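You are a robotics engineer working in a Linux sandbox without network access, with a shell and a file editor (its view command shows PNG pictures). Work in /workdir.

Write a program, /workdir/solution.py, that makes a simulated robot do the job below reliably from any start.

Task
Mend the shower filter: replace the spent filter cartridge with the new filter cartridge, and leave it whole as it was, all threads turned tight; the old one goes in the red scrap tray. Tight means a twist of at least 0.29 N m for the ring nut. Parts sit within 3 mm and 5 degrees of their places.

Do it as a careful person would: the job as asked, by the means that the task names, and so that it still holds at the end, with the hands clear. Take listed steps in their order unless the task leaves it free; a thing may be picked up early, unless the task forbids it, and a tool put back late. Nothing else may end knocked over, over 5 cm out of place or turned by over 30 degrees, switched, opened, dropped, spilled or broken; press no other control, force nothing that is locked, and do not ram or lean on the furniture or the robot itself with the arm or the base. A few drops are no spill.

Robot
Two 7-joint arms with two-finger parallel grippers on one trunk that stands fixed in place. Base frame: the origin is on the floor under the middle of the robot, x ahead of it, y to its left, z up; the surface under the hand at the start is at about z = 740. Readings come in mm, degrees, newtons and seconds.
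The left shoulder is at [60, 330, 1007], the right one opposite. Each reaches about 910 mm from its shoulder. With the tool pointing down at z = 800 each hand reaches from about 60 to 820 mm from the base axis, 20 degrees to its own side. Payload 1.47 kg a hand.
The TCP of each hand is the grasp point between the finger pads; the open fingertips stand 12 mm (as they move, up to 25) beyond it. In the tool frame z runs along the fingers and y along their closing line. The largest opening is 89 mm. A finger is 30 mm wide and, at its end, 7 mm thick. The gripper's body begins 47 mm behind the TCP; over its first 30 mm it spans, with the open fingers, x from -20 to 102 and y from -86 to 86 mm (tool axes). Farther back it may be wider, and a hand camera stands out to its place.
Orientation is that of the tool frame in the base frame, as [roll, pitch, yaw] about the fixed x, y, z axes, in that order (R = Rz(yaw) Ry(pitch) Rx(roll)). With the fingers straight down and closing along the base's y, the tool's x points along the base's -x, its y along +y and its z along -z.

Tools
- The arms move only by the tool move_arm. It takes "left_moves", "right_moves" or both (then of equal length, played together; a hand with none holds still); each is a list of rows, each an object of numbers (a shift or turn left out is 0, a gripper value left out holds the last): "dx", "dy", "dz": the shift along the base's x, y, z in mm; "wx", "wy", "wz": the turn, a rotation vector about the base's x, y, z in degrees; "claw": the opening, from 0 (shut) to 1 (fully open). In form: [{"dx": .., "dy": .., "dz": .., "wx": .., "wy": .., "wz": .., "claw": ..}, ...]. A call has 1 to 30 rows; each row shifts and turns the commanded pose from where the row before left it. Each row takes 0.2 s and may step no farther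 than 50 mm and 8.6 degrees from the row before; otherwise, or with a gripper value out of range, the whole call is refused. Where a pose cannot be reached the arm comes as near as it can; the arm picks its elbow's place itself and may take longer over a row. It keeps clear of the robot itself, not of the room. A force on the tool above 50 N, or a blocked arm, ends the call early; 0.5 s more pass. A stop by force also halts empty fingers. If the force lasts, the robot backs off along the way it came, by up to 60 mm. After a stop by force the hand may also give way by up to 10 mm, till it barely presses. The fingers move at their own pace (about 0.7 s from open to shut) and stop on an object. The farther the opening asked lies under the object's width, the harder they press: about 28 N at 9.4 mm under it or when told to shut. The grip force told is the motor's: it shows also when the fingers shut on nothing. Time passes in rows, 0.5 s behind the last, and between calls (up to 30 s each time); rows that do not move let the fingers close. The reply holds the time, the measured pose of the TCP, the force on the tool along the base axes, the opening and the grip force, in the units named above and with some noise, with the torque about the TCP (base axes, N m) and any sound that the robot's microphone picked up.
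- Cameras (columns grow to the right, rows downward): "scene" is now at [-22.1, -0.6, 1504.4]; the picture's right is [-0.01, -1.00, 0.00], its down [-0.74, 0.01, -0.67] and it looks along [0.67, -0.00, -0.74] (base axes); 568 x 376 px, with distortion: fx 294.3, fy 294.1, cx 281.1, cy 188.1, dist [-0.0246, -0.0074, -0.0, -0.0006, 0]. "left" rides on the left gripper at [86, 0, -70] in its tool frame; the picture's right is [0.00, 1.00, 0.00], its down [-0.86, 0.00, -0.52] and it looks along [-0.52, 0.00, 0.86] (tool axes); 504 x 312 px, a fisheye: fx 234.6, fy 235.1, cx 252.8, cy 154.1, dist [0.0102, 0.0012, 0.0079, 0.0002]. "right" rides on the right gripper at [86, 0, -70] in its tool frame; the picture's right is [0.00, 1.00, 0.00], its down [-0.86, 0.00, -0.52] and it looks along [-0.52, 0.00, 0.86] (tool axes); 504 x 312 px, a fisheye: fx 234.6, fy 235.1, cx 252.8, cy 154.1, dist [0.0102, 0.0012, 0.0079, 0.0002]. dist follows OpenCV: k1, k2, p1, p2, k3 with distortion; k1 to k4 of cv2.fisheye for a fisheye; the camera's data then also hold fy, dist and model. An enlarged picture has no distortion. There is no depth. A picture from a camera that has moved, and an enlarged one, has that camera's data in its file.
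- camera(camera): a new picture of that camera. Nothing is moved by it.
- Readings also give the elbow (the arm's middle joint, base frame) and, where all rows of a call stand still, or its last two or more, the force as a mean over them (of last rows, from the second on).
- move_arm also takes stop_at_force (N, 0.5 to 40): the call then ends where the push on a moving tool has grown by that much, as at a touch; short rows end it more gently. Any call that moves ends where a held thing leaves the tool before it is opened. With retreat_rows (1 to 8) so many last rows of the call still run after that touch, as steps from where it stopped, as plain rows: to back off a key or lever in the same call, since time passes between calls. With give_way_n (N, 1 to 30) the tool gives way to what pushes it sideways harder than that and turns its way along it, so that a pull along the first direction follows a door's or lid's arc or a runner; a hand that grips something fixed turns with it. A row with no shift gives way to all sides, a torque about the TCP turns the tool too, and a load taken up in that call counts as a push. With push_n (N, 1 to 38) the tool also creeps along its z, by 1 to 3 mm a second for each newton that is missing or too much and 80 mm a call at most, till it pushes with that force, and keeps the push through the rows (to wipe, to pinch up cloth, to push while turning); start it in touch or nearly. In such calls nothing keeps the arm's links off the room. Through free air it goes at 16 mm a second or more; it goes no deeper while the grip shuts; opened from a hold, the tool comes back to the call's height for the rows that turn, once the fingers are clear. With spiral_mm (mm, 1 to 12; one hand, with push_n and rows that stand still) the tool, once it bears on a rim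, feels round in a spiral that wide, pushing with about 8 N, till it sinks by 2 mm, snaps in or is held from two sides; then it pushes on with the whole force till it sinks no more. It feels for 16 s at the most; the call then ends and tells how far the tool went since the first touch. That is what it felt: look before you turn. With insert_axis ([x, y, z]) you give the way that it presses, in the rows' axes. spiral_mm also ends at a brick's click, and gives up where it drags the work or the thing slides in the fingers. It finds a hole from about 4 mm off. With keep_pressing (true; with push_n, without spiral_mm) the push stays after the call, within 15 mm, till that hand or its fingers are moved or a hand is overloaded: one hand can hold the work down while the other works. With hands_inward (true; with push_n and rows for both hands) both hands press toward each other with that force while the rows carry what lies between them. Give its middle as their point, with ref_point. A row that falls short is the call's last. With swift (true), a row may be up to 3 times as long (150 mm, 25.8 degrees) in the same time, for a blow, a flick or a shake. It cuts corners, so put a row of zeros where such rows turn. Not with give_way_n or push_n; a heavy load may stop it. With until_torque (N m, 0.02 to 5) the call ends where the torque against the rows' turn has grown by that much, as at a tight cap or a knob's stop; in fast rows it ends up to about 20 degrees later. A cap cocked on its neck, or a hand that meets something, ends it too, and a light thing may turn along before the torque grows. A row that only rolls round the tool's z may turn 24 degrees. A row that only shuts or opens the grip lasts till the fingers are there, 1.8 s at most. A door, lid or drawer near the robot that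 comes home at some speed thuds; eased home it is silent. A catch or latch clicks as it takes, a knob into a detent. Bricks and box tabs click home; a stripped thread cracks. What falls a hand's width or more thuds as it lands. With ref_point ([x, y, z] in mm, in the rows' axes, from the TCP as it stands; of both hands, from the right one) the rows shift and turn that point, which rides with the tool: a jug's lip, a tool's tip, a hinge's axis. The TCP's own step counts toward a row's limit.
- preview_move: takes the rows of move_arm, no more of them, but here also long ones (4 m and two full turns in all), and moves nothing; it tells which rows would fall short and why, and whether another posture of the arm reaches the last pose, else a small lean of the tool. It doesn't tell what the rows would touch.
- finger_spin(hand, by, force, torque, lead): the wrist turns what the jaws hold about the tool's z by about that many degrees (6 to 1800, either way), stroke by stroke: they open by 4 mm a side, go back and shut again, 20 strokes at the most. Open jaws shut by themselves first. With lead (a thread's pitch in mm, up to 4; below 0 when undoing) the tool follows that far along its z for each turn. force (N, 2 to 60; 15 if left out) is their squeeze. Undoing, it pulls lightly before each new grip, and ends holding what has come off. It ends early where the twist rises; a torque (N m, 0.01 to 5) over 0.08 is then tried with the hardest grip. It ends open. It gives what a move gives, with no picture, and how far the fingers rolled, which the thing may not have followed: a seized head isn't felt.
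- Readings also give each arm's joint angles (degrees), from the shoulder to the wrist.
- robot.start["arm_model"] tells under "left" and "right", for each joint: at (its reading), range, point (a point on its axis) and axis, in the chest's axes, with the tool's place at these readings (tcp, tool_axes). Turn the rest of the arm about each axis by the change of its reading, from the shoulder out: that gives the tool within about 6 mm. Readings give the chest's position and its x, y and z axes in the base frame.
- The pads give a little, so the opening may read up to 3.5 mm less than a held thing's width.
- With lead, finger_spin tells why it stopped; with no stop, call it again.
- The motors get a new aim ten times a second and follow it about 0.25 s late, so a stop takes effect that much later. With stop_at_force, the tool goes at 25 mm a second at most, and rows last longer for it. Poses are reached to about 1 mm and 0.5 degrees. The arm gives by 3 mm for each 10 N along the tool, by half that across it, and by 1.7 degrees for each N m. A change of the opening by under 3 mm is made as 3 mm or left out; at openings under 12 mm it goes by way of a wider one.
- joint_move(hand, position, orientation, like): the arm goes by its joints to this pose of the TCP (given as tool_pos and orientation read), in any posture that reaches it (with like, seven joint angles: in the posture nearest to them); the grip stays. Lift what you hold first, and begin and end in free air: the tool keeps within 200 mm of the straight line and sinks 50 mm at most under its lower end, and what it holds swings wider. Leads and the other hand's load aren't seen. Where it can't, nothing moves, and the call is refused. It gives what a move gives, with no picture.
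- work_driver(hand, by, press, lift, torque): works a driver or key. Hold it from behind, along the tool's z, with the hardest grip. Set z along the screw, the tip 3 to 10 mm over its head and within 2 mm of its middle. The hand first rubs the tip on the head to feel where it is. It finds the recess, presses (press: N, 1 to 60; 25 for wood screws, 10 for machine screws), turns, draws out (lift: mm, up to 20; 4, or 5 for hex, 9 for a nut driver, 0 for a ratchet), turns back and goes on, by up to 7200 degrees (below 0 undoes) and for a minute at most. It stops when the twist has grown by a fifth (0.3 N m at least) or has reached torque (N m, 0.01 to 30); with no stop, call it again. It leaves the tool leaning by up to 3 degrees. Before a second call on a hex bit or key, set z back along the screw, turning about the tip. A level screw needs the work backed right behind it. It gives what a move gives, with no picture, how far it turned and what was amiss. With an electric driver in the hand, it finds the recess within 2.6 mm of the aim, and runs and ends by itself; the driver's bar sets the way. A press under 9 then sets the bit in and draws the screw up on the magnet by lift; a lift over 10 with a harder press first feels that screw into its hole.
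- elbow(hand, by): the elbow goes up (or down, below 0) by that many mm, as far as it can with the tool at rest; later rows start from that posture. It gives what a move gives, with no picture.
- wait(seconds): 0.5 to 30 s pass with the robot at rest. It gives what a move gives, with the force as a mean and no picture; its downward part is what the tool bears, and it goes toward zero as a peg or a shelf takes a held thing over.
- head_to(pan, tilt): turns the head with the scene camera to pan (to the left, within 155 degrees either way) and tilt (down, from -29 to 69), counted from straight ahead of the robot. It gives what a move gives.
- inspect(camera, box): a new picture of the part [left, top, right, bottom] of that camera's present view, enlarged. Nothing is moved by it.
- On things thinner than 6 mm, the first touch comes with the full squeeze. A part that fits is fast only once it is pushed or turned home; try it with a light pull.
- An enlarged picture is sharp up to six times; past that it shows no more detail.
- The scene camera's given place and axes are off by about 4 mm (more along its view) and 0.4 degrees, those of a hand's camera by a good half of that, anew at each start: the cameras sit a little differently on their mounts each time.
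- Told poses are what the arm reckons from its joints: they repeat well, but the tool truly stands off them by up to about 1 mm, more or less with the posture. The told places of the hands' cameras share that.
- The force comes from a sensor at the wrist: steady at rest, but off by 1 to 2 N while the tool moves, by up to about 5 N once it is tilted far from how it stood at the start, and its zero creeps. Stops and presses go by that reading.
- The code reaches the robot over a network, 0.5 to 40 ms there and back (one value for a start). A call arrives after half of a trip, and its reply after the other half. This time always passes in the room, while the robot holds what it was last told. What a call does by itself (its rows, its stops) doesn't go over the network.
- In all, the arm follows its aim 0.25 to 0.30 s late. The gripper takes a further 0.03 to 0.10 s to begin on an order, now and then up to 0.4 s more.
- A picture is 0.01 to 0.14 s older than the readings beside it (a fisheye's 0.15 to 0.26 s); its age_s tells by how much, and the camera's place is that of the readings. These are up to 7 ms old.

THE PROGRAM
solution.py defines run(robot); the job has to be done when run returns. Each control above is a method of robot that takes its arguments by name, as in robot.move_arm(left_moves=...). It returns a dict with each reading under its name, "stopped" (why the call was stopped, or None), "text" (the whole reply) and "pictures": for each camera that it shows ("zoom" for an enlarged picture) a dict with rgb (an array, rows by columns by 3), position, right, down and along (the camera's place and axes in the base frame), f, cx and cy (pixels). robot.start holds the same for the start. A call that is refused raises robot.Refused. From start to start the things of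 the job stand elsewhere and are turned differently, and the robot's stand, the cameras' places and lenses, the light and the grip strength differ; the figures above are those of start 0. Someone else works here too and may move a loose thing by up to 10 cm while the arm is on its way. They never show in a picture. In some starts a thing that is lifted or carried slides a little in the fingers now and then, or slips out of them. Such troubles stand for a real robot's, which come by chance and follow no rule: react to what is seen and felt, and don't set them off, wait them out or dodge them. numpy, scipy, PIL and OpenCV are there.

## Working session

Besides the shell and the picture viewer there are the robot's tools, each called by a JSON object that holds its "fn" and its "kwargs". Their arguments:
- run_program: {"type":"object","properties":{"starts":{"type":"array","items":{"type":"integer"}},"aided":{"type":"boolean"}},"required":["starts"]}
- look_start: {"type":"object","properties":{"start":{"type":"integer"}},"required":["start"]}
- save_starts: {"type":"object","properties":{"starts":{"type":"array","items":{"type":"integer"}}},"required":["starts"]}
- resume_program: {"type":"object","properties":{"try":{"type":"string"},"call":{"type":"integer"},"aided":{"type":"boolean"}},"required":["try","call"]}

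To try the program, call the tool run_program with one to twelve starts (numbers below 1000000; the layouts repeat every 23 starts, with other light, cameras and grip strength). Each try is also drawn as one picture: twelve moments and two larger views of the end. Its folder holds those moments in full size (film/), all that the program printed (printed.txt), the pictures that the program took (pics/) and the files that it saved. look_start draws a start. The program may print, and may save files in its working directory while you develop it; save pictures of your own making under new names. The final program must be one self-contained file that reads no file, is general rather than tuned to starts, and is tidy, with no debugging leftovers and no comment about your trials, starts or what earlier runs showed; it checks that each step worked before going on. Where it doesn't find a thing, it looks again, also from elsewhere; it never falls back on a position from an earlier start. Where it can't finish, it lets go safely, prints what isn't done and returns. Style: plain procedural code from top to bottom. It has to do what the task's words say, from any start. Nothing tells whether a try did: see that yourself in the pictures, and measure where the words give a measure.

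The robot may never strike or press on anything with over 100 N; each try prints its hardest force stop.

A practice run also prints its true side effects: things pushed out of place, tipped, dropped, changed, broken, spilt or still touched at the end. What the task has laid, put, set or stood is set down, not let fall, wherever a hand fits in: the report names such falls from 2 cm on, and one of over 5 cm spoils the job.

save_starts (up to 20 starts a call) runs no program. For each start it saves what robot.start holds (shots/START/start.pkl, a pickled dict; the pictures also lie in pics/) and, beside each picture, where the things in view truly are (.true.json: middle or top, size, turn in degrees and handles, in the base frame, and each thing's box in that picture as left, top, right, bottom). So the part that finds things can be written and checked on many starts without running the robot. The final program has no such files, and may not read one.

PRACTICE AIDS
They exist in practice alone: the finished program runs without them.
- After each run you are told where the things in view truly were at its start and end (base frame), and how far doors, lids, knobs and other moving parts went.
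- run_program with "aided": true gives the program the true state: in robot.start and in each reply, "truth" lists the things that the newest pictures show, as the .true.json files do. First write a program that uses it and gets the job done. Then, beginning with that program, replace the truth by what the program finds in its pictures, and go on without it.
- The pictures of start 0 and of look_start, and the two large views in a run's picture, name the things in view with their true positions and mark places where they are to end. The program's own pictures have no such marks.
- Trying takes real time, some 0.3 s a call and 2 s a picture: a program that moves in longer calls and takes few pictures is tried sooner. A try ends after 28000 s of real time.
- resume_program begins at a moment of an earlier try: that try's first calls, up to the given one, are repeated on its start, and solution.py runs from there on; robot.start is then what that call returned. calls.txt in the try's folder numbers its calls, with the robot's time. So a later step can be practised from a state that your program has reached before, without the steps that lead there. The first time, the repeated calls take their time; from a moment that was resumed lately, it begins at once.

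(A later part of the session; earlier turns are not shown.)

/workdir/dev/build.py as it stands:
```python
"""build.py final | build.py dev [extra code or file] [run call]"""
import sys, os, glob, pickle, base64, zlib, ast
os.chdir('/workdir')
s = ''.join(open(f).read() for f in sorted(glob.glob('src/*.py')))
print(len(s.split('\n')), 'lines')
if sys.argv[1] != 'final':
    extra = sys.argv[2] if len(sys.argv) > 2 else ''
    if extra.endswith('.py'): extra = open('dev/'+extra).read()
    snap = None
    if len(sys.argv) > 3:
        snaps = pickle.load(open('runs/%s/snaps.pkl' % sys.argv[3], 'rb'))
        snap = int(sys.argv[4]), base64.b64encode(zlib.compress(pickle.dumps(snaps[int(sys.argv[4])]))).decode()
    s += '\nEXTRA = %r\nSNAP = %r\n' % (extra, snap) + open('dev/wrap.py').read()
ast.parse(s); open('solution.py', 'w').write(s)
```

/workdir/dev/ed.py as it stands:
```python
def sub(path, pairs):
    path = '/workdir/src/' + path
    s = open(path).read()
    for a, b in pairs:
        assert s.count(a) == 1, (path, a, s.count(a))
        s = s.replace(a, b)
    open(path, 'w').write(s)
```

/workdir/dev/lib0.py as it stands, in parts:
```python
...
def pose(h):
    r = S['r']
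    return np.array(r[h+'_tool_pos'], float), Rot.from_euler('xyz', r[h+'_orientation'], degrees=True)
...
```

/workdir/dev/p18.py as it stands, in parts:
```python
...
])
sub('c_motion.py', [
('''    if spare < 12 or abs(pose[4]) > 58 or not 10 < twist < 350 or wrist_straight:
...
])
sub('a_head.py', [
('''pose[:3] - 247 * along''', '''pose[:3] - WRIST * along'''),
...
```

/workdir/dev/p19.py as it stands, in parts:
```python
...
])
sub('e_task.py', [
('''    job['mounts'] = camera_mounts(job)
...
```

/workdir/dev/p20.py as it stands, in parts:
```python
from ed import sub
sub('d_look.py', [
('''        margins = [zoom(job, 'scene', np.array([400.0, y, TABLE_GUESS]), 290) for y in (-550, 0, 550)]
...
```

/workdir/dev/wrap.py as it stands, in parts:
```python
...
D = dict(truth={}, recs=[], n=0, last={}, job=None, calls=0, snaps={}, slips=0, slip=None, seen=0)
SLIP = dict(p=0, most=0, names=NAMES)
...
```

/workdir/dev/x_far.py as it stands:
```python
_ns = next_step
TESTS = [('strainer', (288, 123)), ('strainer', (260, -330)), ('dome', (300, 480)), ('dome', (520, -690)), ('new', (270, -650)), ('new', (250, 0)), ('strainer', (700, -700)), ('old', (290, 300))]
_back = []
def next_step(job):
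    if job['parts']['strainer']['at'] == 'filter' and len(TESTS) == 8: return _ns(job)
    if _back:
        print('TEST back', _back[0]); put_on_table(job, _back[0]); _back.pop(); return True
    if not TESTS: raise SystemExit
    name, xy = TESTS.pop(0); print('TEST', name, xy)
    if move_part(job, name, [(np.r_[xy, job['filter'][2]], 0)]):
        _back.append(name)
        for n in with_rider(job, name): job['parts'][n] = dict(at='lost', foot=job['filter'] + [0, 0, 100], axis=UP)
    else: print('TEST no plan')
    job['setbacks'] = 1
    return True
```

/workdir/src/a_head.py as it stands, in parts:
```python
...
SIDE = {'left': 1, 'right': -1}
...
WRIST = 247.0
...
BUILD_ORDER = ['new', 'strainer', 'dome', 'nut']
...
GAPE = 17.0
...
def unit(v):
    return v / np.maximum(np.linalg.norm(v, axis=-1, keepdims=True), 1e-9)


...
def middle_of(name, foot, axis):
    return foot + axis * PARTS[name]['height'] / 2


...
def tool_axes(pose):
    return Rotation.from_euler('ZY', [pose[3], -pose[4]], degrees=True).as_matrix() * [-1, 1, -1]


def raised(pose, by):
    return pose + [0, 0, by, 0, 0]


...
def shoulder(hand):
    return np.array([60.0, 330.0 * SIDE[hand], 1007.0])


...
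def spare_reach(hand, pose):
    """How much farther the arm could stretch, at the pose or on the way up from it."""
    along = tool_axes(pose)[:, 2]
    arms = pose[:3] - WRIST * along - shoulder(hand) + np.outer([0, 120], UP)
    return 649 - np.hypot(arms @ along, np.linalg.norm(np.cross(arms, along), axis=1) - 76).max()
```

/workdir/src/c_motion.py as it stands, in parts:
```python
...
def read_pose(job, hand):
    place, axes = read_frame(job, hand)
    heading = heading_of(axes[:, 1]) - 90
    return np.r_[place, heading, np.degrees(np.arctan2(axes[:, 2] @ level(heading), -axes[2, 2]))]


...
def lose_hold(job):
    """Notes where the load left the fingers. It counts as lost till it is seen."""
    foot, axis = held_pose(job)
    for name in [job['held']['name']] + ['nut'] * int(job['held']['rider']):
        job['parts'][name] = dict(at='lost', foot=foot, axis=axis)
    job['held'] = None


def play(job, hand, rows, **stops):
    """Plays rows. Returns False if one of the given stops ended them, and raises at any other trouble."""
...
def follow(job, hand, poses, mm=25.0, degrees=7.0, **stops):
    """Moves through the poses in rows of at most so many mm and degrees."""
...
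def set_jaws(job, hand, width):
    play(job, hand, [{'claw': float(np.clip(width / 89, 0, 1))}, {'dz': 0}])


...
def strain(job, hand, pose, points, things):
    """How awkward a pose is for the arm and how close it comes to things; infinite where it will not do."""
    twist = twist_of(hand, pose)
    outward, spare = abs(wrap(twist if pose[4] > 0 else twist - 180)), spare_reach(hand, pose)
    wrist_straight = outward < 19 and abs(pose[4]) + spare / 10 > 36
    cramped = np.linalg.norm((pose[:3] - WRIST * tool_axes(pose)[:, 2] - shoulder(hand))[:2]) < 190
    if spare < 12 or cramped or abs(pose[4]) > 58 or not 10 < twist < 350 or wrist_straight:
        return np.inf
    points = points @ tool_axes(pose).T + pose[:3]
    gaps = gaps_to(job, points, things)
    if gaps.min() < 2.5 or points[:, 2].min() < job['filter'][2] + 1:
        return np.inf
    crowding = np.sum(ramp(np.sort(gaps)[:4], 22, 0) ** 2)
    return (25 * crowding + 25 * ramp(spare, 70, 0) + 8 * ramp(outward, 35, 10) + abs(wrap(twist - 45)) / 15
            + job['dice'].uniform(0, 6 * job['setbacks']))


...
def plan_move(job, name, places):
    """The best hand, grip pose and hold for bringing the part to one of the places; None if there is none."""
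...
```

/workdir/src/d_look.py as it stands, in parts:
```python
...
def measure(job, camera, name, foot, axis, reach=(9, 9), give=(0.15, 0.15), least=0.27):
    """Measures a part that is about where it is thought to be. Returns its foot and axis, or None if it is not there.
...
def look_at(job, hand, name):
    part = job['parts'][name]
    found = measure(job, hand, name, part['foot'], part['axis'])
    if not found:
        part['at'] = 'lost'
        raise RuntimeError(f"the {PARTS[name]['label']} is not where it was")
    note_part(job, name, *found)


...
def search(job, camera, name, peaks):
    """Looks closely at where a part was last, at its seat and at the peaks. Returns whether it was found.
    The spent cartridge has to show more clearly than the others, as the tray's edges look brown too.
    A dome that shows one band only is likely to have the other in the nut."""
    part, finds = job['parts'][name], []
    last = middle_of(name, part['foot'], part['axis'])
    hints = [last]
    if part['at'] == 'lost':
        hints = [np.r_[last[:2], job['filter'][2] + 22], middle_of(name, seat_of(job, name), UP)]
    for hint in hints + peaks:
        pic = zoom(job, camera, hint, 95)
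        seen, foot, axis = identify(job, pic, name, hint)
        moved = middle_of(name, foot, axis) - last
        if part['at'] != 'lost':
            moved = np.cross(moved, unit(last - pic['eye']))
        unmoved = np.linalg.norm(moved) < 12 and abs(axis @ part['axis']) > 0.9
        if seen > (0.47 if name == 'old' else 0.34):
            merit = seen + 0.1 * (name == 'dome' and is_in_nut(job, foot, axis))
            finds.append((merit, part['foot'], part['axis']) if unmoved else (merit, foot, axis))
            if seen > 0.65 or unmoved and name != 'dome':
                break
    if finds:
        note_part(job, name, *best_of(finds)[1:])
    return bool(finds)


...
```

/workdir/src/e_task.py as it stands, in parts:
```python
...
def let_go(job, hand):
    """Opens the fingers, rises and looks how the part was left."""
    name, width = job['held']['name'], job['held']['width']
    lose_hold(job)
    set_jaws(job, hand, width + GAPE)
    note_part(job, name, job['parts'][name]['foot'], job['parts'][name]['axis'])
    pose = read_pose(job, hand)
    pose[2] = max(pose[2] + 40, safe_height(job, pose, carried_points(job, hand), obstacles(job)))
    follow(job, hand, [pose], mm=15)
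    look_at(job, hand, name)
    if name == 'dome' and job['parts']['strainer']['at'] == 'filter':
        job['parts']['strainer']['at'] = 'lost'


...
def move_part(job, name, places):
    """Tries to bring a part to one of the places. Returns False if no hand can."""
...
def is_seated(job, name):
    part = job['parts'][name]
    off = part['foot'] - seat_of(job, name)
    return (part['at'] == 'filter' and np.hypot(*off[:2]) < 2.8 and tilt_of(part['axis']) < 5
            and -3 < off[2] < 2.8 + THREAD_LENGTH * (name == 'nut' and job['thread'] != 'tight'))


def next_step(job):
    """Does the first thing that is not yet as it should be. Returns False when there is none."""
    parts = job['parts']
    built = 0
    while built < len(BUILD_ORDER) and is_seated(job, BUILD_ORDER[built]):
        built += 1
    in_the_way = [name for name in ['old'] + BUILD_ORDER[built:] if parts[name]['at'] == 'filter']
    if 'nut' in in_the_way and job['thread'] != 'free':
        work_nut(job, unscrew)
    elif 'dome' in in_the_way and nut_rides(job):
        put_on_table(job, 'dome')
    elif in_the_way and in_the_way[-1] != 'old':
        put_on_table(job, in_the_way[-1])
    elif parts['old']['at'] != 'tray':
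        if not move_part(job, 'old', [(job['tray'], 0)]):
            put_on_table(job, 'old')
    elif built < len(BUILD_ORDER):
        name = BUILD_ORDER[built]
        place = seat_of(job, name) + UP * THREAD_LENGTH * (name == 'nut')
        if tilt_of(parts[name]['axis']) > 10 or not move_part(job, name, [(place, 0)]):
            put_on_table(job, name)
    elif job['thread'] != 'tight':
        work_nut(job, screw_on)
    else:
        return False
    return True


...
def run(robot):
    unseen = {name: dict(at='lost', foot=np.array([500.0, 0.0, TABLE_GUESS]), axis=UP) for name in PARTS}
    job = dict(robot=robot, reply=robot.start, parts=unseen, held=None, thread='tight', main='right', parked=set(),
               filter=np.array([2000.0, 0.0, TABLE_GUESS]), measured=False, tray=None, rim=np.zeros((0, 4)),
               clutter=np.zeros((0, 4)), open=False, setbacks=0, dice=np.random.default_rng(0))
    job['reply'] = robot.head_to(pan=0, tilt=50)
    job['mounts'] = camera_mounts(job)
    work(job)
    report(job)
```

```bash
cd /workdir && cat dev/t_held.txt; awk '/^TEST/{f=1} f' runs/073_start81/log.txt | grep -A1 "^TEST\|^pick_up\|^Setback\|   t=\|shove" | grep -v "^--\|ident\|stock" | cut -c1-190
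```

```text
567
067_start91 65 strainer seen 0.54 err 6.5 before 6.5 [-1.13  1.65 -5.68] False
067_start92 67 strainer seen 0.48 err 6.2 before 6.5 [-0.7   2.01 -5.84] False
067_start92 87 strainer seen 0.52 err 5.7 before 5.7 [-1.29  1.29 -5.43] False
050_start46 22 dome seen 0.53 err 4.5 before 10.7 [ -3.01   1.02 -21.28] False
050_start49 58 old seen 0.27 err 9.3 before 2.6 [-2.68 -0.72  8.06] False
050_start49 59 old seen 0.22 err 2.7 before 2.3 [-0.47  0.3  -0.58] True
050_start50 91 strainer seen 0.56 err 7.3 before 7.3 [-0.44 -2.23 -7.26] False
050_start51 61 new seen 0.18 err 14.0 before 11.1 [-10.7   -5.22  -0.95] True
050_start51 62 new seen 0.17 err 15.0 before 11.3 [ 3.42  0.12 -5.8 ] True
050_start55 49 old seen 0.11 err 5.5 before 30.9 [ -1.63  -3.76 -30.37] True
050_start55 118 new seen 0.05 err 1.6 before 0.6 [1.62 0.47 0.27] True
056_start69 121 strainer seen 0.55 err 5.2 before 5.3 [-0.2   1.22 -4.48] False
056_start70 90 strainer seen 0.54 err 6.7 before 6.7 [-1.37  1.47 -5.84] False
056_start76 55 old seen 0.42 err 5.8 before 5.7 [4.6  0.66 2.35] False
056_start80 80 new seen 0.36 err 11.0 before 11.0 [0.12 0.44 0.19] False
056_start80 81 new seen 0.38 err 16.4 before 16.4 [ 5.07  0.97 -1.96] False
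056_start80 82 new seen 0.39 err 16.5 before 16.5 [-0.12  0.45  0.16] False
056_start80 83 new seen 0.40 err 16.4 before 16.4 [ 0.13 -0.33 -0.23] False
056_start80 84 new seen 0.39 err 16.4 before 16.4 [ 0.27  0.18 -0.07] False
056_start80 85 new seen 0.41 err 17.2 before 17.2 [-0.59  0.1  -0.11] False
056_start80 86 new seen 0.42 err 16.6 before 16.6 [-0.32 -0.04 -0.21] False
056_start80 87 new seen 0.38 err 16.6 before 16.6 [-0.6  -0.01 -2.13] False
056_start80 111 strainer seen 0.52 err 5.4 before 5.4 [-0.93  0.9  -5.27] False
end
TEST strainer (288, 123)
pick_up t=503 strainer right [ 482.4 -156.6  771.5  -21.4   35. ] twist 44 hold 20.5
   #44 r strainer seen 0.93 [ 489.9 -159.3  739. ] tilt 0.2 moved [-0.3  0.4 -0.1] | true [490.0, -160.0, 747.0] tilt 0 err [-0.1  0.7 -1. ]
TEST back strainer
pick_up t=543 strainer right [276.1 122.1 771.4  20.8  35. ] twist 44 hold 20.5
   #60 r strainer seen 0.92 [288.  123.7 738.8] tilt 0.0 moved [ 4.1 -1.4 -0.2] | true [288.0, 124.0, 747.0] tilt 0 err [-0.  -0.3 -1.2]
TEST strainer (260, -330)
pick_up t=587 strainer right [422.2 137.3 771.5  18.8  35. ] twist 33 hold 20.5
   #71 r strainer seen 0.93 [429.5 139.9 738.9] tilt 0.5 moved [-0.4 -0.2 -0.3] | true [430.0, 140.0, 747.0] tilt 0 err [-0.5 -0.1 -1.1]
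Setback: the strainer ring is not between the fingers.
TEST dome (300, 480)
pick_up t=615 dome left [522.7  17.4 804.2  19.6  35. ] twist 54 hold 54
   #80 l dome seen 0.92 [529.7  20.  739.8] tilt 0.1 moved [-0.4 -0.1  0.6] | true [530.0, 20.0, 786.0] tilt 0 err [-0.4 -0.1  0.3]
TEST back dome
pick_up t=658 dome left [294.3 475.5 804.1  86.1  35. ] twist 54 hold 54
   #113 l dome seen 0.84 [299.2 479.7 739.6] tilt 0.0 moved [ 4.4 -3.6  0.5] | true [300.0, 480.0, 786.0] tilt 0 err [-0.8 -0.3  0.1]
TEST dome (520, -690)
pick_up t=711 dome right [522.3  21.2 804.9  -6.3  35. ] twist 44 hold 54
   #127 r dome seen 0.93 [530.2  20.8 739.4] tilt 0.1 moved [ 0.1  0.4 -0.4] | true [531.0, 21.0, 786.0] tilt 0 err [-0.9 -0.2 -0.1]
TEST back dome
pick_up t=758 dome right [ 521.5 -690.4  804.1  -91.6   35. ] twist 54 hold 54
   #159 r dome seen 0.89 [ 520.6 -690.4  738.9] tilt 0.0 moved [-0.7  7.8 -0.1] | true [521.0, -691.0, 786.0] tilt 0 err [-0.4  0.6 -0.6]
TEST new (270, -650)
pick_up t=809 new right [740.  -27.4 792.9 -19.5  35. ] twist 43 hold 42
   #173 r new seen 0.92 [749.4 -30.8 738.9] tilt 0.0 moved [ 1.5 -0.5 -0.1] | true [749.0, -31.0, 776.0] tilt 0 err [ 0.4  0.2 -1.1]
TEST back new
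pick_up t=858 new right [ 269.1 -650.7  792.9  -90.6   35. ] twist 34 hold 42
   #192 r new seen 0.93 [ 271.2 -650.2  739.1] tilt 0.0 moved [2.1 8.8 0. ] | true [271.0, -650.0, 776.0] tilt 0 err [ 0.2 -0.2 -0.9]
Setback: the new cartridge does not rest as it seemed to.
TEST back new
pick_up t=874 new right [ 277.7 -642.3  791.3 -129.6   45. ] twist 74 hold 42
   #199 r new seen 0.90 [ 270.6 -650.5  738.9] tilt 0.1 moved [-0.6 -0.2 -0.2] | true [271.0, -650.0, 776.0] tilt 0 err [-0.4 -0.4 -1.1]
TEST new (250, 0)
pick_up t=916 new right [ 423.4 -294.4  793.3  -38.3   35. ] twist 44 hold 42
   #210 r new seen 0.92 [ 429.7 -299.7  739.1] tilt 0.3 moved [-0.4 -0.1 -0.3] | true [430.0, -300.0, 776.0] tilt 0 err [-0.4  0.3 -1. ]
TEST back new
pick_up t=955 new right [237.9  -2.7 792.9  17.6  35. ] twist 44 hold 42
   #231 r new seen 0.93 [250.   -0.4 738.8] tilt 0.0 moved [ 4.1 -0.2 -0.2] | true [250.0, 0.0, 776.0] tilt 0 err [-0.  -0.4 -1.2]
TEST strainer (700, -700)
pick_up t=1000 strainer right [469.6 199.7 771.4  18.9  35. ] twist 33 hold 20.5
   #242 r strainer seen 0.92 [480.6 200.5 738.6] tilt 0.0 moved [ 3.1 -1.9 -0.4] | true [481.0, 201.0, 747.0] tilt 0 err [-0.4 -0.5 -1.4]
TEST back strainer
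pick_up t=1053 strainer right [ 697.8 -698.7  771.4  -63.4   35. ] twist 33 hold 20.5
   #258 r strainer seen 0.93 [ 700.  -699.2  738.9] tilt 0.0 moved [-1.5  7.  -0.1] | true [700.0, -699.0, 747.0] tilt 0 err [-0.  -0.2 -1.1]
TEST old (290, 300)
pick_up t=1099 old right [650.1 -96.4 845.9 -21.9  35. ] twist 44 hold 42
   #269 r old seen 0.97 [658.1 -99.7 791.9] tilt 0.0 moved [ 0.3 -0.2 -0.1] | true [658.0, -100.0, 829.0] tilt 0 err [ 0.1  0.3 -1.1]
      t=1131 right [291.3, 288.4, 810.9] F [-0.5, -1.6, -0.3] ['right hand out of reach, approached as far as the arm can: row 6 (row 6: the arm would meet the other arm; sho']
Setback: the right hand did not get there (out of reach).
put_aside t=1131 
```

```bash
cd /workdir/dev && cat > p21.py <<'E'
from ed import sub
sub('c_motion.py', [
('''    cramped = np.linalg.norm((pose[:3] - WRIST * tool_axes(pose)[:, 2] - shoulder(hand))[:2]) < 190
    if spare < 12 or cramped or''', '''    if spare < 12 or is_cramped(hand, pose) or'''),
])
sub('a_head.py', [
('''np.linalg.norm(np.cross(arms, along), axis=1) - 76).max()
''', '''np.linalg.norm(np.cross(arms, along), axis=1) - 76).max()


def is_cramped(hand, pose):
    """Whether the wrist is too near a shoulder or the other hand's parking place."""
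    wrist = pose[:3] - WRIST * tool_axes(pose)[:, 2]
    return SIDE[hand] * wrist[1] < -320 or any(np.linalg.norm((wrist - shoulder(side))[:2]) < 190 for side in SIDE)
'''),
])
sub('d_look.py', [
('''    found = measure(job, hand, name, part['foot'], part['axis'])
    if not found:
''', '''    found = (measure(job, hand, name, part['foot'], part['axis'])
             or measure(job, hand, name, part['foot'], part['axis'], (24, 24), least=0.5))
    if not found:
'''),
('''        moved = middle_of(name, foot, axis) - last
        if part['at'] != 'lost':
            moved = np.cross(moved, unit(last - pic['eye']))
        unmoved = np.linalg.norm(moved) < 12 and''', '''        moved, doubt = middle_of(name, foot, axis) - last, 12
        if part['at'] != 'lost':
            moved = np.cross(moved, unit(last - pic['eye']))
            doubt = max(doubt, np.linalg.norm(last - job['filter']) / 30)
        unmoved = np.linalg.norm(moved) < doubt and'''),
])
E
PYTHONPATH=. python3 p21.py && sed -i "s/^TESTS = .*/TESTS = [('strainer', (270, -330)), ('strainer', (250, 760)), ('dome', (280, 300)), ('dome', (520, 740)), ('new', (270, -520)), ('new', (290, 300)), ('strainer', (300, -480)), ('old', (290, -250))]/" x_far.py && cd .. && python3 dev/build.py dev x_far.py
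```

```text
1412 lines
```

{"fn": "run_program", "kwargs": {"starts": [87], "aided": true}}

```text
start 87: the program ran to its end; ended at 1195 s after 809 calls; force stops 0; side effects: sf spent was dropped, not set down; picture: runs/074_start87/film.png
truly, at the start (base frame, mm): new filter cartridge middle [718.0, -64.0, 776.0], turned -156.0 degrees; strainer ring middle [658.0, 100.0, 862.0], turned -90.0 degrees; clear filter dome middle [658.0, 100.0, 832.0], turned -90.0 degrees; ring nut middle [658.0, 100.0, 785.0], turned -90.0 degrees; spent filter cartridge middle [658.0, 100.0, 829.0], turned -90.0 degrees; scrap top [698.0, 360.0, 744.0], turned -90.0 degrees
truly, at the end (base frame, mm): new filter cartridge middle [590.0, -80.0, 776.0], turned -137.0 degrees; strainer ring middle [431.0, -180.0, 747.0], turned -91.0 degrees; clear filter dome middle [490.0, 41.0, 786.0], turned -74.0 degrees; ring nut middle [490.0, 41.0, 749.0], turned -72.0 degrees; spent filter cartridge middle [715.0, 168.0, 756.0], turned -61.0 degrees; scrap top [698.0, 360.0, 744.0], turned -90.0 degrees
EXC SystemExit()
Setback: the strainer ring slipped out of the fingers.
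Setback: the spent cartridge slipped out of the fingers.
END t=1192 cpu=112 made slips=0
```

```bash
cd /workdir && awk '/^TEST/{f=1} f' runs/074_start87/log.txt | grep -A1 "^TEST\|^pick_up\|^Setback\|   t=\|shove" | grep -v "^--\|ident\|stock" | cut -c1-170
```

```text
TEST strainer (270, -330)
pick_up t=485 strainer left [486.  165.6 771.4 305.3  35. ] twist 326 hold 20.5
   #43 l strainer seen 0.93 [490.3 158.2 738.7] tilt 0.2 moved [-0.6 -0.5 -0.3] | true [491.0, 159.0, 747.0] tilt 0 err [-0.8 -0.7 -1.3]
TEST back strainer
pick_up t=537 strainer right [ 269.7 -320.5  771.   -72.6   35. ] twist 75 hold 20.5
   #59 r strainer seen 0.93 [ 270.6 -330.2  738.3] tilt 0.0 moved [-1.6 -1.8 -0.3] | true [271.0, -330.0, 747.0] tilt 0 err [-0.4 -0.2 -1.7]
TEST strainer (250, 760)
pick_up t=577 strainer left [ 422.3 -138.4  771.1   -8.7   35. ] twist 44 hold 20.5
   #70 l strainer seen 0.93 [ 430.5 -140.   738.6] tilt 0.2 moved [-0.1 -0.4 -0.1] | true [431.0, -139.0, 747.0] tilt 0 err [-0.5 -1.  -1.4]
TEST back strainer
pick_up t=626 strainer left [258.3 753.8 771.  138.9  35. ] twist 74 hold 20.5
   #86 l strainer seen 0.93 [249.3 760.1 738.4] tilt 0.0 moved [-2.7  0.8 -0.2] | true [249.0, 760.0, 747.0] tilt 0 err [ 0.3  0.1 -1.6]
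TEST dome (280, 300)
pick_up t=671 dome left [522.8 -22.  803.8  16.4  35. ] twist 54 hold 54
   #97 l dome seen 0.94 [530.1 -19.4 738.7] tilt 0.1 moved [-0.2  0.2  0.1] | true [530.0, -19.0, 786.0] tilt 0 err [ 0.1 -0.5 -0.8]
TEST back dome
pick_up t=713 dome left [278.5 292.3 803.7  55.   35. ] twist 65 hold 54
   #133 l dome seen 0.86 [281.  299.4 739. ] tilt 0.0 moved [-2.   0.6  0.3] | true [281.0, 299.0, 786.0] tilt 0 err [-0.   0.3 -0.5]
TEST dome (520, 740)
pick_up t=760 dome left [422.3  77.  804.4  18.9  35. ] twist 54 hold 54
   #147 l dome seen 0.92 [429.9  80.  739.3] tilt 0.3 moved [-0.1  0.4  0. ] | true [430.0, 81.0, 786.0] tilt 0 err [-0.4 -1.1 -0.2]
TEST back dome
pick_up t=807 dome left [520.9 731.9 803.7  74.5  35. ] twist 33 hold 54
   #175 l dome seen 0.87 [521.3 739.7 738.6] tilt 0.0 moved [-1.7  0.3 -0. ] | true [521.0, 741.0, 786.0] tilt 0 err [ 0.3 -1.3 -0.9]
TEST new (270, -520)
pick_up t=859 new right [710.4 -58.9 792.6 -30.9  35. ] twist 54 hold 42
   #189 r new seen 0.94 [717.7 -64.  738.8] tilt 0.0 moved [ 0.1 -0.8  0.1] | true [718.0, -64.0, 776.0] tilt 0 err [-0.4 -0.  -1.2]
TEST back new
pick_up t=904 new right [ 271.1 -508.4  792.6  -84.4   35. ] twist 44 hold 42
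   #209 r new seen 0.92 [ 270.5 -519.8  738.4] tilt 0.1 moved [-1.4 -3.  -0.3] | true [271.0, -520.0, 776.0] tilt 0 err [-0.5  0.2 -1.6]
TEST new (290, 300)
pick_up t=947 new left [ 441.9 -178.3  792.6   -9.6   35. ] twist 44 hold 42
   #220 l new seen 0.94 [ 449.9 -179.5  738.3] tilt 0.1 moved [-0.3  0.1 -0.3] | true [450.0, -179.0, 776.0] tilt 0 err [-0.2 -0.5 -1.7]
TEST back new
pick_up t=992 new left [286.8 292.2 792.6  55.4  35. ] twist 65 hold 42
   #240 l new seen 0.93 [289.9 300.  738.8] tilt 0.0 moved [-1.6  0.9  0.2] | true [289.0, 300.0, 776.0] tilt 0 err [ 0.9  0.  -1.2]
TEST strainer (300, -480)
pick_up t=1040 strainer right [442.2 219.7 771.2   1.6  35. ] twist 54 hold 20.5
   #251 r strainer seen 0.92 [450.1 220.2 738.5] tilt 0.1 moved [-0.4  0.2 -0.4] | true [450.0, 221.0, 747.0] tilt 0 err [ 0.1 -0.8 -1.5]
TEST back strainer
pick_up t=1087 strainer right [ 299.2 -469.5  771.   -74.4   35. ] twist 44 hold 20.5
   #267 r strainer seen 0.93 [ 300.6 -480.3  738.5] tilt 0.0 moved [-0.8 -2.7 -0.1] | true [301.0, -481.0, 747.0] tilt 0 err [-0.4  0.7 -1.5]
      t=1114 right [434.4, -136.9, 788.2] F [0.3, 0.0, -0.4] ['stopped in row 25 (right hand): the held thing left the tool; the commanded pose is now the measured one']
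Setback: the strainer ring slipped out of the fingers.
TEST back strainer
pick_up t=1122 strainer left [ 422.4 -174.3  771.    -0.7   35. ] twist 54 hold 20.5
   #279 l strainer seen 0.93 [ 430.  -176.   738.5] tilt 0.0 moved [-0.7 -1.6 -0.1] | true [430.0, -176.0, 747.0] tilt 0 err [ 0.  -0.  -1.5]
TEST old (290, -250)
pick_up t=1162 old left [651.6  91.4 843.9  51.9  45. ] twist 74 hold 42
   #290 l old seen 0.98 [658.4  99.9 791.7] tilt 0.0 moved [0.5 0.4 0.1] | true [658.0, 100.0, 829.0] tilt 0 err [ 0.4 -0.1 -1.3]
      t=1186 left [651.7, 91.7, 919.7] F [-0.3, 0.3, -0.6] ['stopped in row 3 (left hand): the held thing left the tool; the commanded pose is now the measured one']
Setback: the spent cartridge slipped out of the fingers.
```

```bash
cd /workdir/dev && cat > p22.py <<'E'
from ed import sub
sub('c_motion.py', [
('''            lose_hold(job)
            set_jaws(job, hand, held['width'] + GAPE)
''', '''            lose_hold(job)
            job['fallen'][held['name']] = job['setbacks']
            set_jaws(job, hand, held['width'] + GAPE)
'''),
])
sub('e_task.py', [
('''    lose_hold(job)
    set_jaws(job, hand, width + GAPE)
''', '''    lose_hold(job)
    job['fallen'].pop(name, None)
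    set_jaws(job, hand, width + GAPE)
'''),
('''def next_step(job):
''', '''def has_fallen(job, name):
    """A part that fell is to be set down by hand even if it landed in its place, unless that keeps failing."""
    return name in job['fallen'] and job['setbacks'] < job['fallen'][name] + 5


def next_step(job):
'''),
('''    parts = job['parts']
    built = 0
    while built < len(BUILD_ORDER) and is_seated(job, BUILD_ORDER[built]):
''', '''    parts, in_tray = job['parts'], [(job['tray'], 0)]
    built = 0
    while built < len(BUILD_ORDER) and is_seated(job, BUILD_ORDER[built]) and not has_fallen(job, BUILD_ORDER[built]):
'''),
('''    elif parts['old']['at'] != 'tray':
        if not move_part(job, 'old', [(job['tray'], 0)]):
''', '''    elif parts['old']['at'] != 'tray' or has_fallen(job, 'old') and plan_move(job, 'old', in_tray):
        if not move_part(job, 'old', in_tray):
'''),
('''open=False, setbacks=0, dice''', '''open=False, fallen={}, setbacks=0, dice'''),
])
E
PYTHONPATH=. python3 p22.py && cat > x_into.py <<'E'
def screw_on(*a): raise SystemExit
_done = set()
_lw = lower
def lower(job, hand, pose, slack):
    name = job['held']['name']
    final = name == 'old' or np.linalg.norm((pose[:3] - job['filter'])[:2]) < 40
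    if final and name not in _done:
        _done.add(name); now = read_pose(job, hand)
        if name == 'old':
            follow(job, hand, [raised(now, 27), now + [*D['rng'].uniform(-30, 30, 2), 27, 0, D['rng'].uniform(-25, 5)]])
        else:
            follow(job, hand, [raised(now, -D['rng'].uniform(0, .5) * (now[2] - pose[2]))], mm=3)
        print('   MADE SLIP'); set_jaws(job, hand, job['held']['width'] + 10)
        job['held']['width'] += 20
        play(job, hand, [{'dz': 0}])
    return _lw(job, hand, pose, slack)
E
cd .. && python3 dev/build.py dev x_into.py
```

```text
1419 lines
```

{"fn": "run_program", "kwargs": {"starts": [93,94,95,96], "aided": true}}

```text
start 93: the program ran to its end; ended at 1025 s after 663 calls; force stops 0; side effects: none; picture: runs/075_start93/film.png
truly, at the start (base frame, mm): new filter cartridge middle [584.0, -243.0, 776.0], turned -133.0 degrees; strainer ring middle [658.0, -50.0, 862.0], turned -90.0 degrees; clear filter dome middle [658.0, -50.0, 832.0], turned -90.0 degrees; ring nut middle [658.0, -50.0, 785.0], turned -90.0 degrees; spent filter cartridge middle [658.0, -50.0, 829.0], turned -90.0 degrees; scrap top [698.0, 210.0, 744.0], turned -90.0 degrees
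truly, at the end (base frame, mm): new filter cartridge middle [658.0, -49.0, 829.0], turned -102.0 degrees; strainer ring middle [658.0, -49.0, 862.0], turned -16.0 degrees; clear filter dome middle [659.0, -50.0, 832.0], turned -112.0 degrees; ring nut middle [658.0, -50.0, 793.0], turned -95.0 degrees; spent filter cartridge middle [701.0, 209.0, 780.0], turned -80.0 degrees; scrap top [698.0, 210.0, 744.0], turned -90.0 degrees; shower filter leaflet middle [905.0, -143.0, 873.0], turned -98.0 degrees; red scrap tray middle [698.0, 210.0, 752.0], turned -90.0 degrees
EXC SystemExit()
MADE SLIP
Setback: the spent cartridge slipped out of the fingers.
MADE SLIP
Setback: the new cartridge slipped out of the fingers.
MADE SLIP
Setback: the strainer ring slipped out of the fingers.
Setback: the strainer ring slipped out of the fingers.
MADE SLIP
Setback: the clear dome slipped out of the fingers.
END t=1026 cpu=67 made slips=0

start 94: the program ran to its end; ended at 1119 s after 801 calls; force stops 0; side effects: none; picture: runs/075_start94/film.png
truly, at the start (base frame, mm): new filter cartridge middle [683.0, -28.0, 776.0], turned -20.0 degrees; strainer ring middle [708.0, 100.0, 862.0], turned -90.0 degrees; clear filter dome middle [708.0, 100.0, 832.0], turned -90.0 degrees; ring nut middle [708.0, 100.0, 785.0], turned -90.0 degrees; spent filter cartridge middle [708.0, 100.0, 829.0], turned -90.0 degrees; scrap top [748.0, 360.0, 744.0], turned -90.0 degrees
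truly, at the end (base frame, mm): new filter cartridge middle [707.0, 100.0, 829.0], turned 52.0 degrees; strainer ring middle [708.0, 99.0, 862.0], turned -112.0 degrees; clear filter dome middle [707.0, 100.0, 832.0], turned -89.0 degrees; ring nut middle [708.0, 100.0, 793.0], turned -103.0 degrees; spent filter cartridge middle [741.0, 347.0, 760.0], turned -65.0 degrees; scrap top [747.0, 358.0, 744.0], turned -90.0 degrees; shower filter leaflet middle [993.0, 117.0, 873.0], turned -97.0 degrees; red scrap tray middle [747.0, 358.0, 752.0], turned -90.0 degrees
EXC SystemExit()
MADE SLIP
Setback: the spent cartridge slipped out of the fingers.
MADE SLIP
Setback: the new cartridge slipped out of the fingers.
MADE SLIP
Setback: the strainer ring slipped out of the fingers.
MADE SLIP
Setback: the clear dome slipped out of the fingers.
END t=1119 cpu=95 made slips=0

start 95: the program ran to its end; ended at 1019 s after 666 calls; force stops 0; side effects: none; picture: runs/075_start95/film.png
truly, at the start (base frame, mm): new filter cartridge middle [694.0, -258.0, 776.0], turned -10.0 degrees; strainer ring middle [658.0, -100.0, 862.0], turned -90.0 degrees; clear filter dome middle [658.0, -100.0, 832.0], turned -90.0 degrees; ring nut middle [658.0, -100.0, 785.0], turned -90.0 degrees; spent filter cartridge middle [658.0, -100.0, 829.0], turned -90.0 degrees; scrap top [698.0, 160.0, 744.0], turned -90.0 degrees
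truly, at the end (base frame, mm): new filter cartridge middle [658.0, -99.0, 829.0], turned -7.0 degrees; strainer ring middle [658.0, -100.0, 862.0], turned -52.0 degrees; clear filter dome middle [658.0, -99.0, 832.0], turned -136.0 degrees; ring nut middle [658.0, -100.0, 793.0], turned -126.0 degrees; spent filter cartridge middle [670.0, 115.0, 772.0], turned -82.0 degrees; scrap top [697.0, 159.0, 744.0], turned -90.0 degrees; shower filter leaflet middle [924.0, -87.0, 873.0], turned -96.0 degrees; red scrap tray middle [697.0, 159.0, 752.0], turned -90.0 degrees
EXC SystemExit()
MADE SLIP
Setback: the spent cartridge slipped out of the fingers.
MADE SLIP
Setback: the new cartridge slipped out of the fingers.
MADE SLIP
Setback: the strainer ring slipped out of the fingers.
MADE SLIP
Setback: the clear dome slipped out of the fingers.
END t=1019 cpu=82 made slips=0

start 96: the program ran to its end; ended at 1013 s after 654 calls; force stops 0; side effects: none; picture: runs/075_start96/film.png
truly, at the start (base frame, mm): new filter cartridge middle [753.0, -70.0, 776.0], turned 124.0 degrees; strainer ring middle [658.0, 100.0, 862.0], turned -90.0 degrees; clear filter dome middle [658.0, 100.0, 832.0], turned -90.0 degrees; ring nut middle [658.0, 100.0, 785.0], turned -90.0 degrees; spent filter cartridge middle [658.0, 100.0, 829.0], turned -90.0 degrees; scrap top [698.0, 360.0, 744.0], turned -90.0 degrees
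truly, at the end (base frame, mm): new filter cartridge middle [658.0, 100.0, 829.0], turned 120.0 degrees; strainer ring middle [658.0, 100.0, 862.0], turned -79.0 degrees; clear filter dome middle [659.0, 100.0, 832.0], turned -96.0 degrees; ring nut middle [658.0, 100.0, 793.0], turned 38.0 degrees; spent filter cartridge middle [666.0, 330.0, 765.0], turned -5.0 degrees; scrap top [697.0, 359.0, 744.0], turned -90.0 degrees; shower filter leaflet middle [936.0, 102.0, 873.0], turned -95.0 degrees; red scrap tray middle [697.0, 359.0, 752.0], turned -90.0 degrees
EXC SystemExit()
MADE SLIP
Setback: the spent cartridge slipped out of the fingers.
MADE SLIP
Setback: the new cartridge slipped out of the fingers.
MADE SLIP
Setback: the strainer ring slipped out of the fingers.
MADE SLIP
Setback: the clear dome slipped out of the fingers.
END t=1013 cpu=67 made slips=0
```

```bash
cd /workdir && for s in 93 94 95 96; do echo == $s; awk '/MADE/{f=1} f' runs/075_start$s/log.txt | grep "MADE\|^pick_up\|^Setback\|   t=\|shove" | grep -v "slipped" | cut -c1-110; done
```

```text
== 93
   MADE SLIP
pick_up t=533 old left [714.7 185.  805.8  31.   35. ] twist 43 hold 54
pick_up t=570 new right [ 576.4 -240.   793.8  -23.6   35. ] twist 33 hold 42
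   MADE SLIP
pick_up t=623 new right [651.9 -46.2 847.  -28.   35. ] twist 54 hold 42
pick_up t=668 new right [501.3 163.7 793.9 -15.4  35. ] twist 64 hold 42
pick_up t=713 strainer right [ 462.6 -157.5  772.3  -10.4   35. ] twist 34 hold 20.5
   MADE SLIP
pick_up t=762 strainer right [652.5 -43.9 887.  -37.9  35. ] twist 64 hold 20.5
      t=787 right [502.7, -155.3, 790.5] F [0.1, 0.1, -0.2] ['stopped in row 15 (right hand): the held thing l
pick_up t=794 strainer right [ 518.  -157.4  772.3  -53.3   35. ] twist 74 hold 20.5
pick_up t=835 dome right [483.9   2.9 806.6 -25.4  25. ] twist 64 hold 54
   MADE SLIP
      t=867 right [653.7, -48.8, 935.0] F [0.2, 0.4, 0.0] ['heard: thud']
pick_up t=902 dome right [650.8 -48.9 851.4  -7.9  35. ] twist 33 hold 54
pick_up t=953 dome right [480.1 -97.2 804.1 -14.8  45. ] twist 44 hold 54
== 94
   MADE SLIP
pick_up t=557 old left [741.8 365.4 770.3  29.1  25. ] twist 26 hold 42
pick_up t=605 new left [675.  -29.5 792.9  13.2  35. ] twist 43 hold 42
   MADE SLIP
pick_up t=648 new left [773.4 139.9 771.9  27.6  12. ] twist 43 hold 42
pick_up t=699 new left [ 482.9 -111.5  770.3   35.2  -38. ] twist 81 hold 42
pick_up t=746 new left [ 461.5 -119.7  793.4   -4.7   35. ] twist 44 hold 42
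pick_up t=793 strainer left [503.6 172.6 769.9  44.6  45. ] twist 64 hold 20.5
   MADE SLIP
pick_up t=845 strainer left [700.1  97.  886.7  23.5  35. ] twist 43 hold 20.5
pick_up t=884 strainer left [506.8 175.8 772.9  54.7  25. ] twist 74 hold 20.5
pick_up t=925 dome left [544.8  16.8 806.   20.6  25. ] twist 53 hold 54
   MADE SLIP
pick_up t=992 dome left [700.6  96.5 851.3  33.5  35. ] twist 54 hold 54
pick_up t=1041 dome left [581.6 -41.3 804.9   8.   35. ] twist 43 hold 54
== 95
   MADE SLIP
pick_up t=544 new right [ 687.3 -254.2  794.1  -36.6   35. ] twist 44 hold 42
   MADE SLIP
pick_up t=601 new right [650.  -97.8 847.7 -11.9  35. ] twist 33 hold 42
pick_up t=647 new right [424.3 141.  795.4   8.9  25. ] twist 43 hold 42
pick_up t=692 strainer right [ 485.7 -152.3  772.9  -61.4   35. ] twist 84 hold 20.5
   MADE SLIP
pick_up t=743 strainer right [652.3 -97.1 889.  -21.9  25. ] twist 43 hold 20.5
pick_up t=781 strainer right [ 482.9 -154.5  772.9  -31.3   35. ] twist 54 hold 20.5
pick_up t=821 dome right [522.8  21.6 805.5  -6.3  35. ] twist 44 hold 54
   MADE SLIP
pick_up t=890 dome right [650.5 -95.8 852.8 -31.9  35. ] twist 54 hold 54
pick_up t=939 dome right [ 485.3 -153.6  805.3  -51.4   35. ] twist 74 hold 54
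== 96
   MADE SLIP
pick_up t=546 new left [743.2 -68.4 792.5  -7.   45. ] twist 23 hold 42
   MADE SLIP
pick_up t=602 new left [650.   97.1 847.8  22.   35. ] twist 44 hold 42
pick_up t=647 new left [ 500.8 -183.3  794.3   14.3   35. ] twist 64 hold 42
pick_up t=695 strainer left [481.8 157.1 773.1  11.3  35. ] twist 34 hold 20.5
   MADE SLIP
pick_up t=745 strainer left [649.8  96.  886.9  32.   35. ] twist 54 hold 20.5
pick_up t=782 strainer left [481.5 156.7 773.   21.3  35. ] twist 44 hold 20.5
pick_up t=822 dome left [523.2 -21.9 805.5  16.4  35. ] twist 54 hold 54
   MADE SLIP
pick_up t=888 dome left [650.4  96.9 852.9  21.9  35. ] twist 43 hold 54
pick_up t=937 dome left [480.2  37.  804.2  19.   45. ] twist 54 hold 54
```

```bash
cd /workdir && python3 dev/build.py final && wc -l solution.py && awk '{ if (length($0)>120) print FILENAME": "FNR": "length($0) }' solution.py; python3 -c "import ast;ast.parse(open('solution.py').read())"; grep -n -i -E "truth|debug|dev|trial|open\(|imwrite|save" solution.py | head -20
```

```text
1419 lines
1418 solution.py
```

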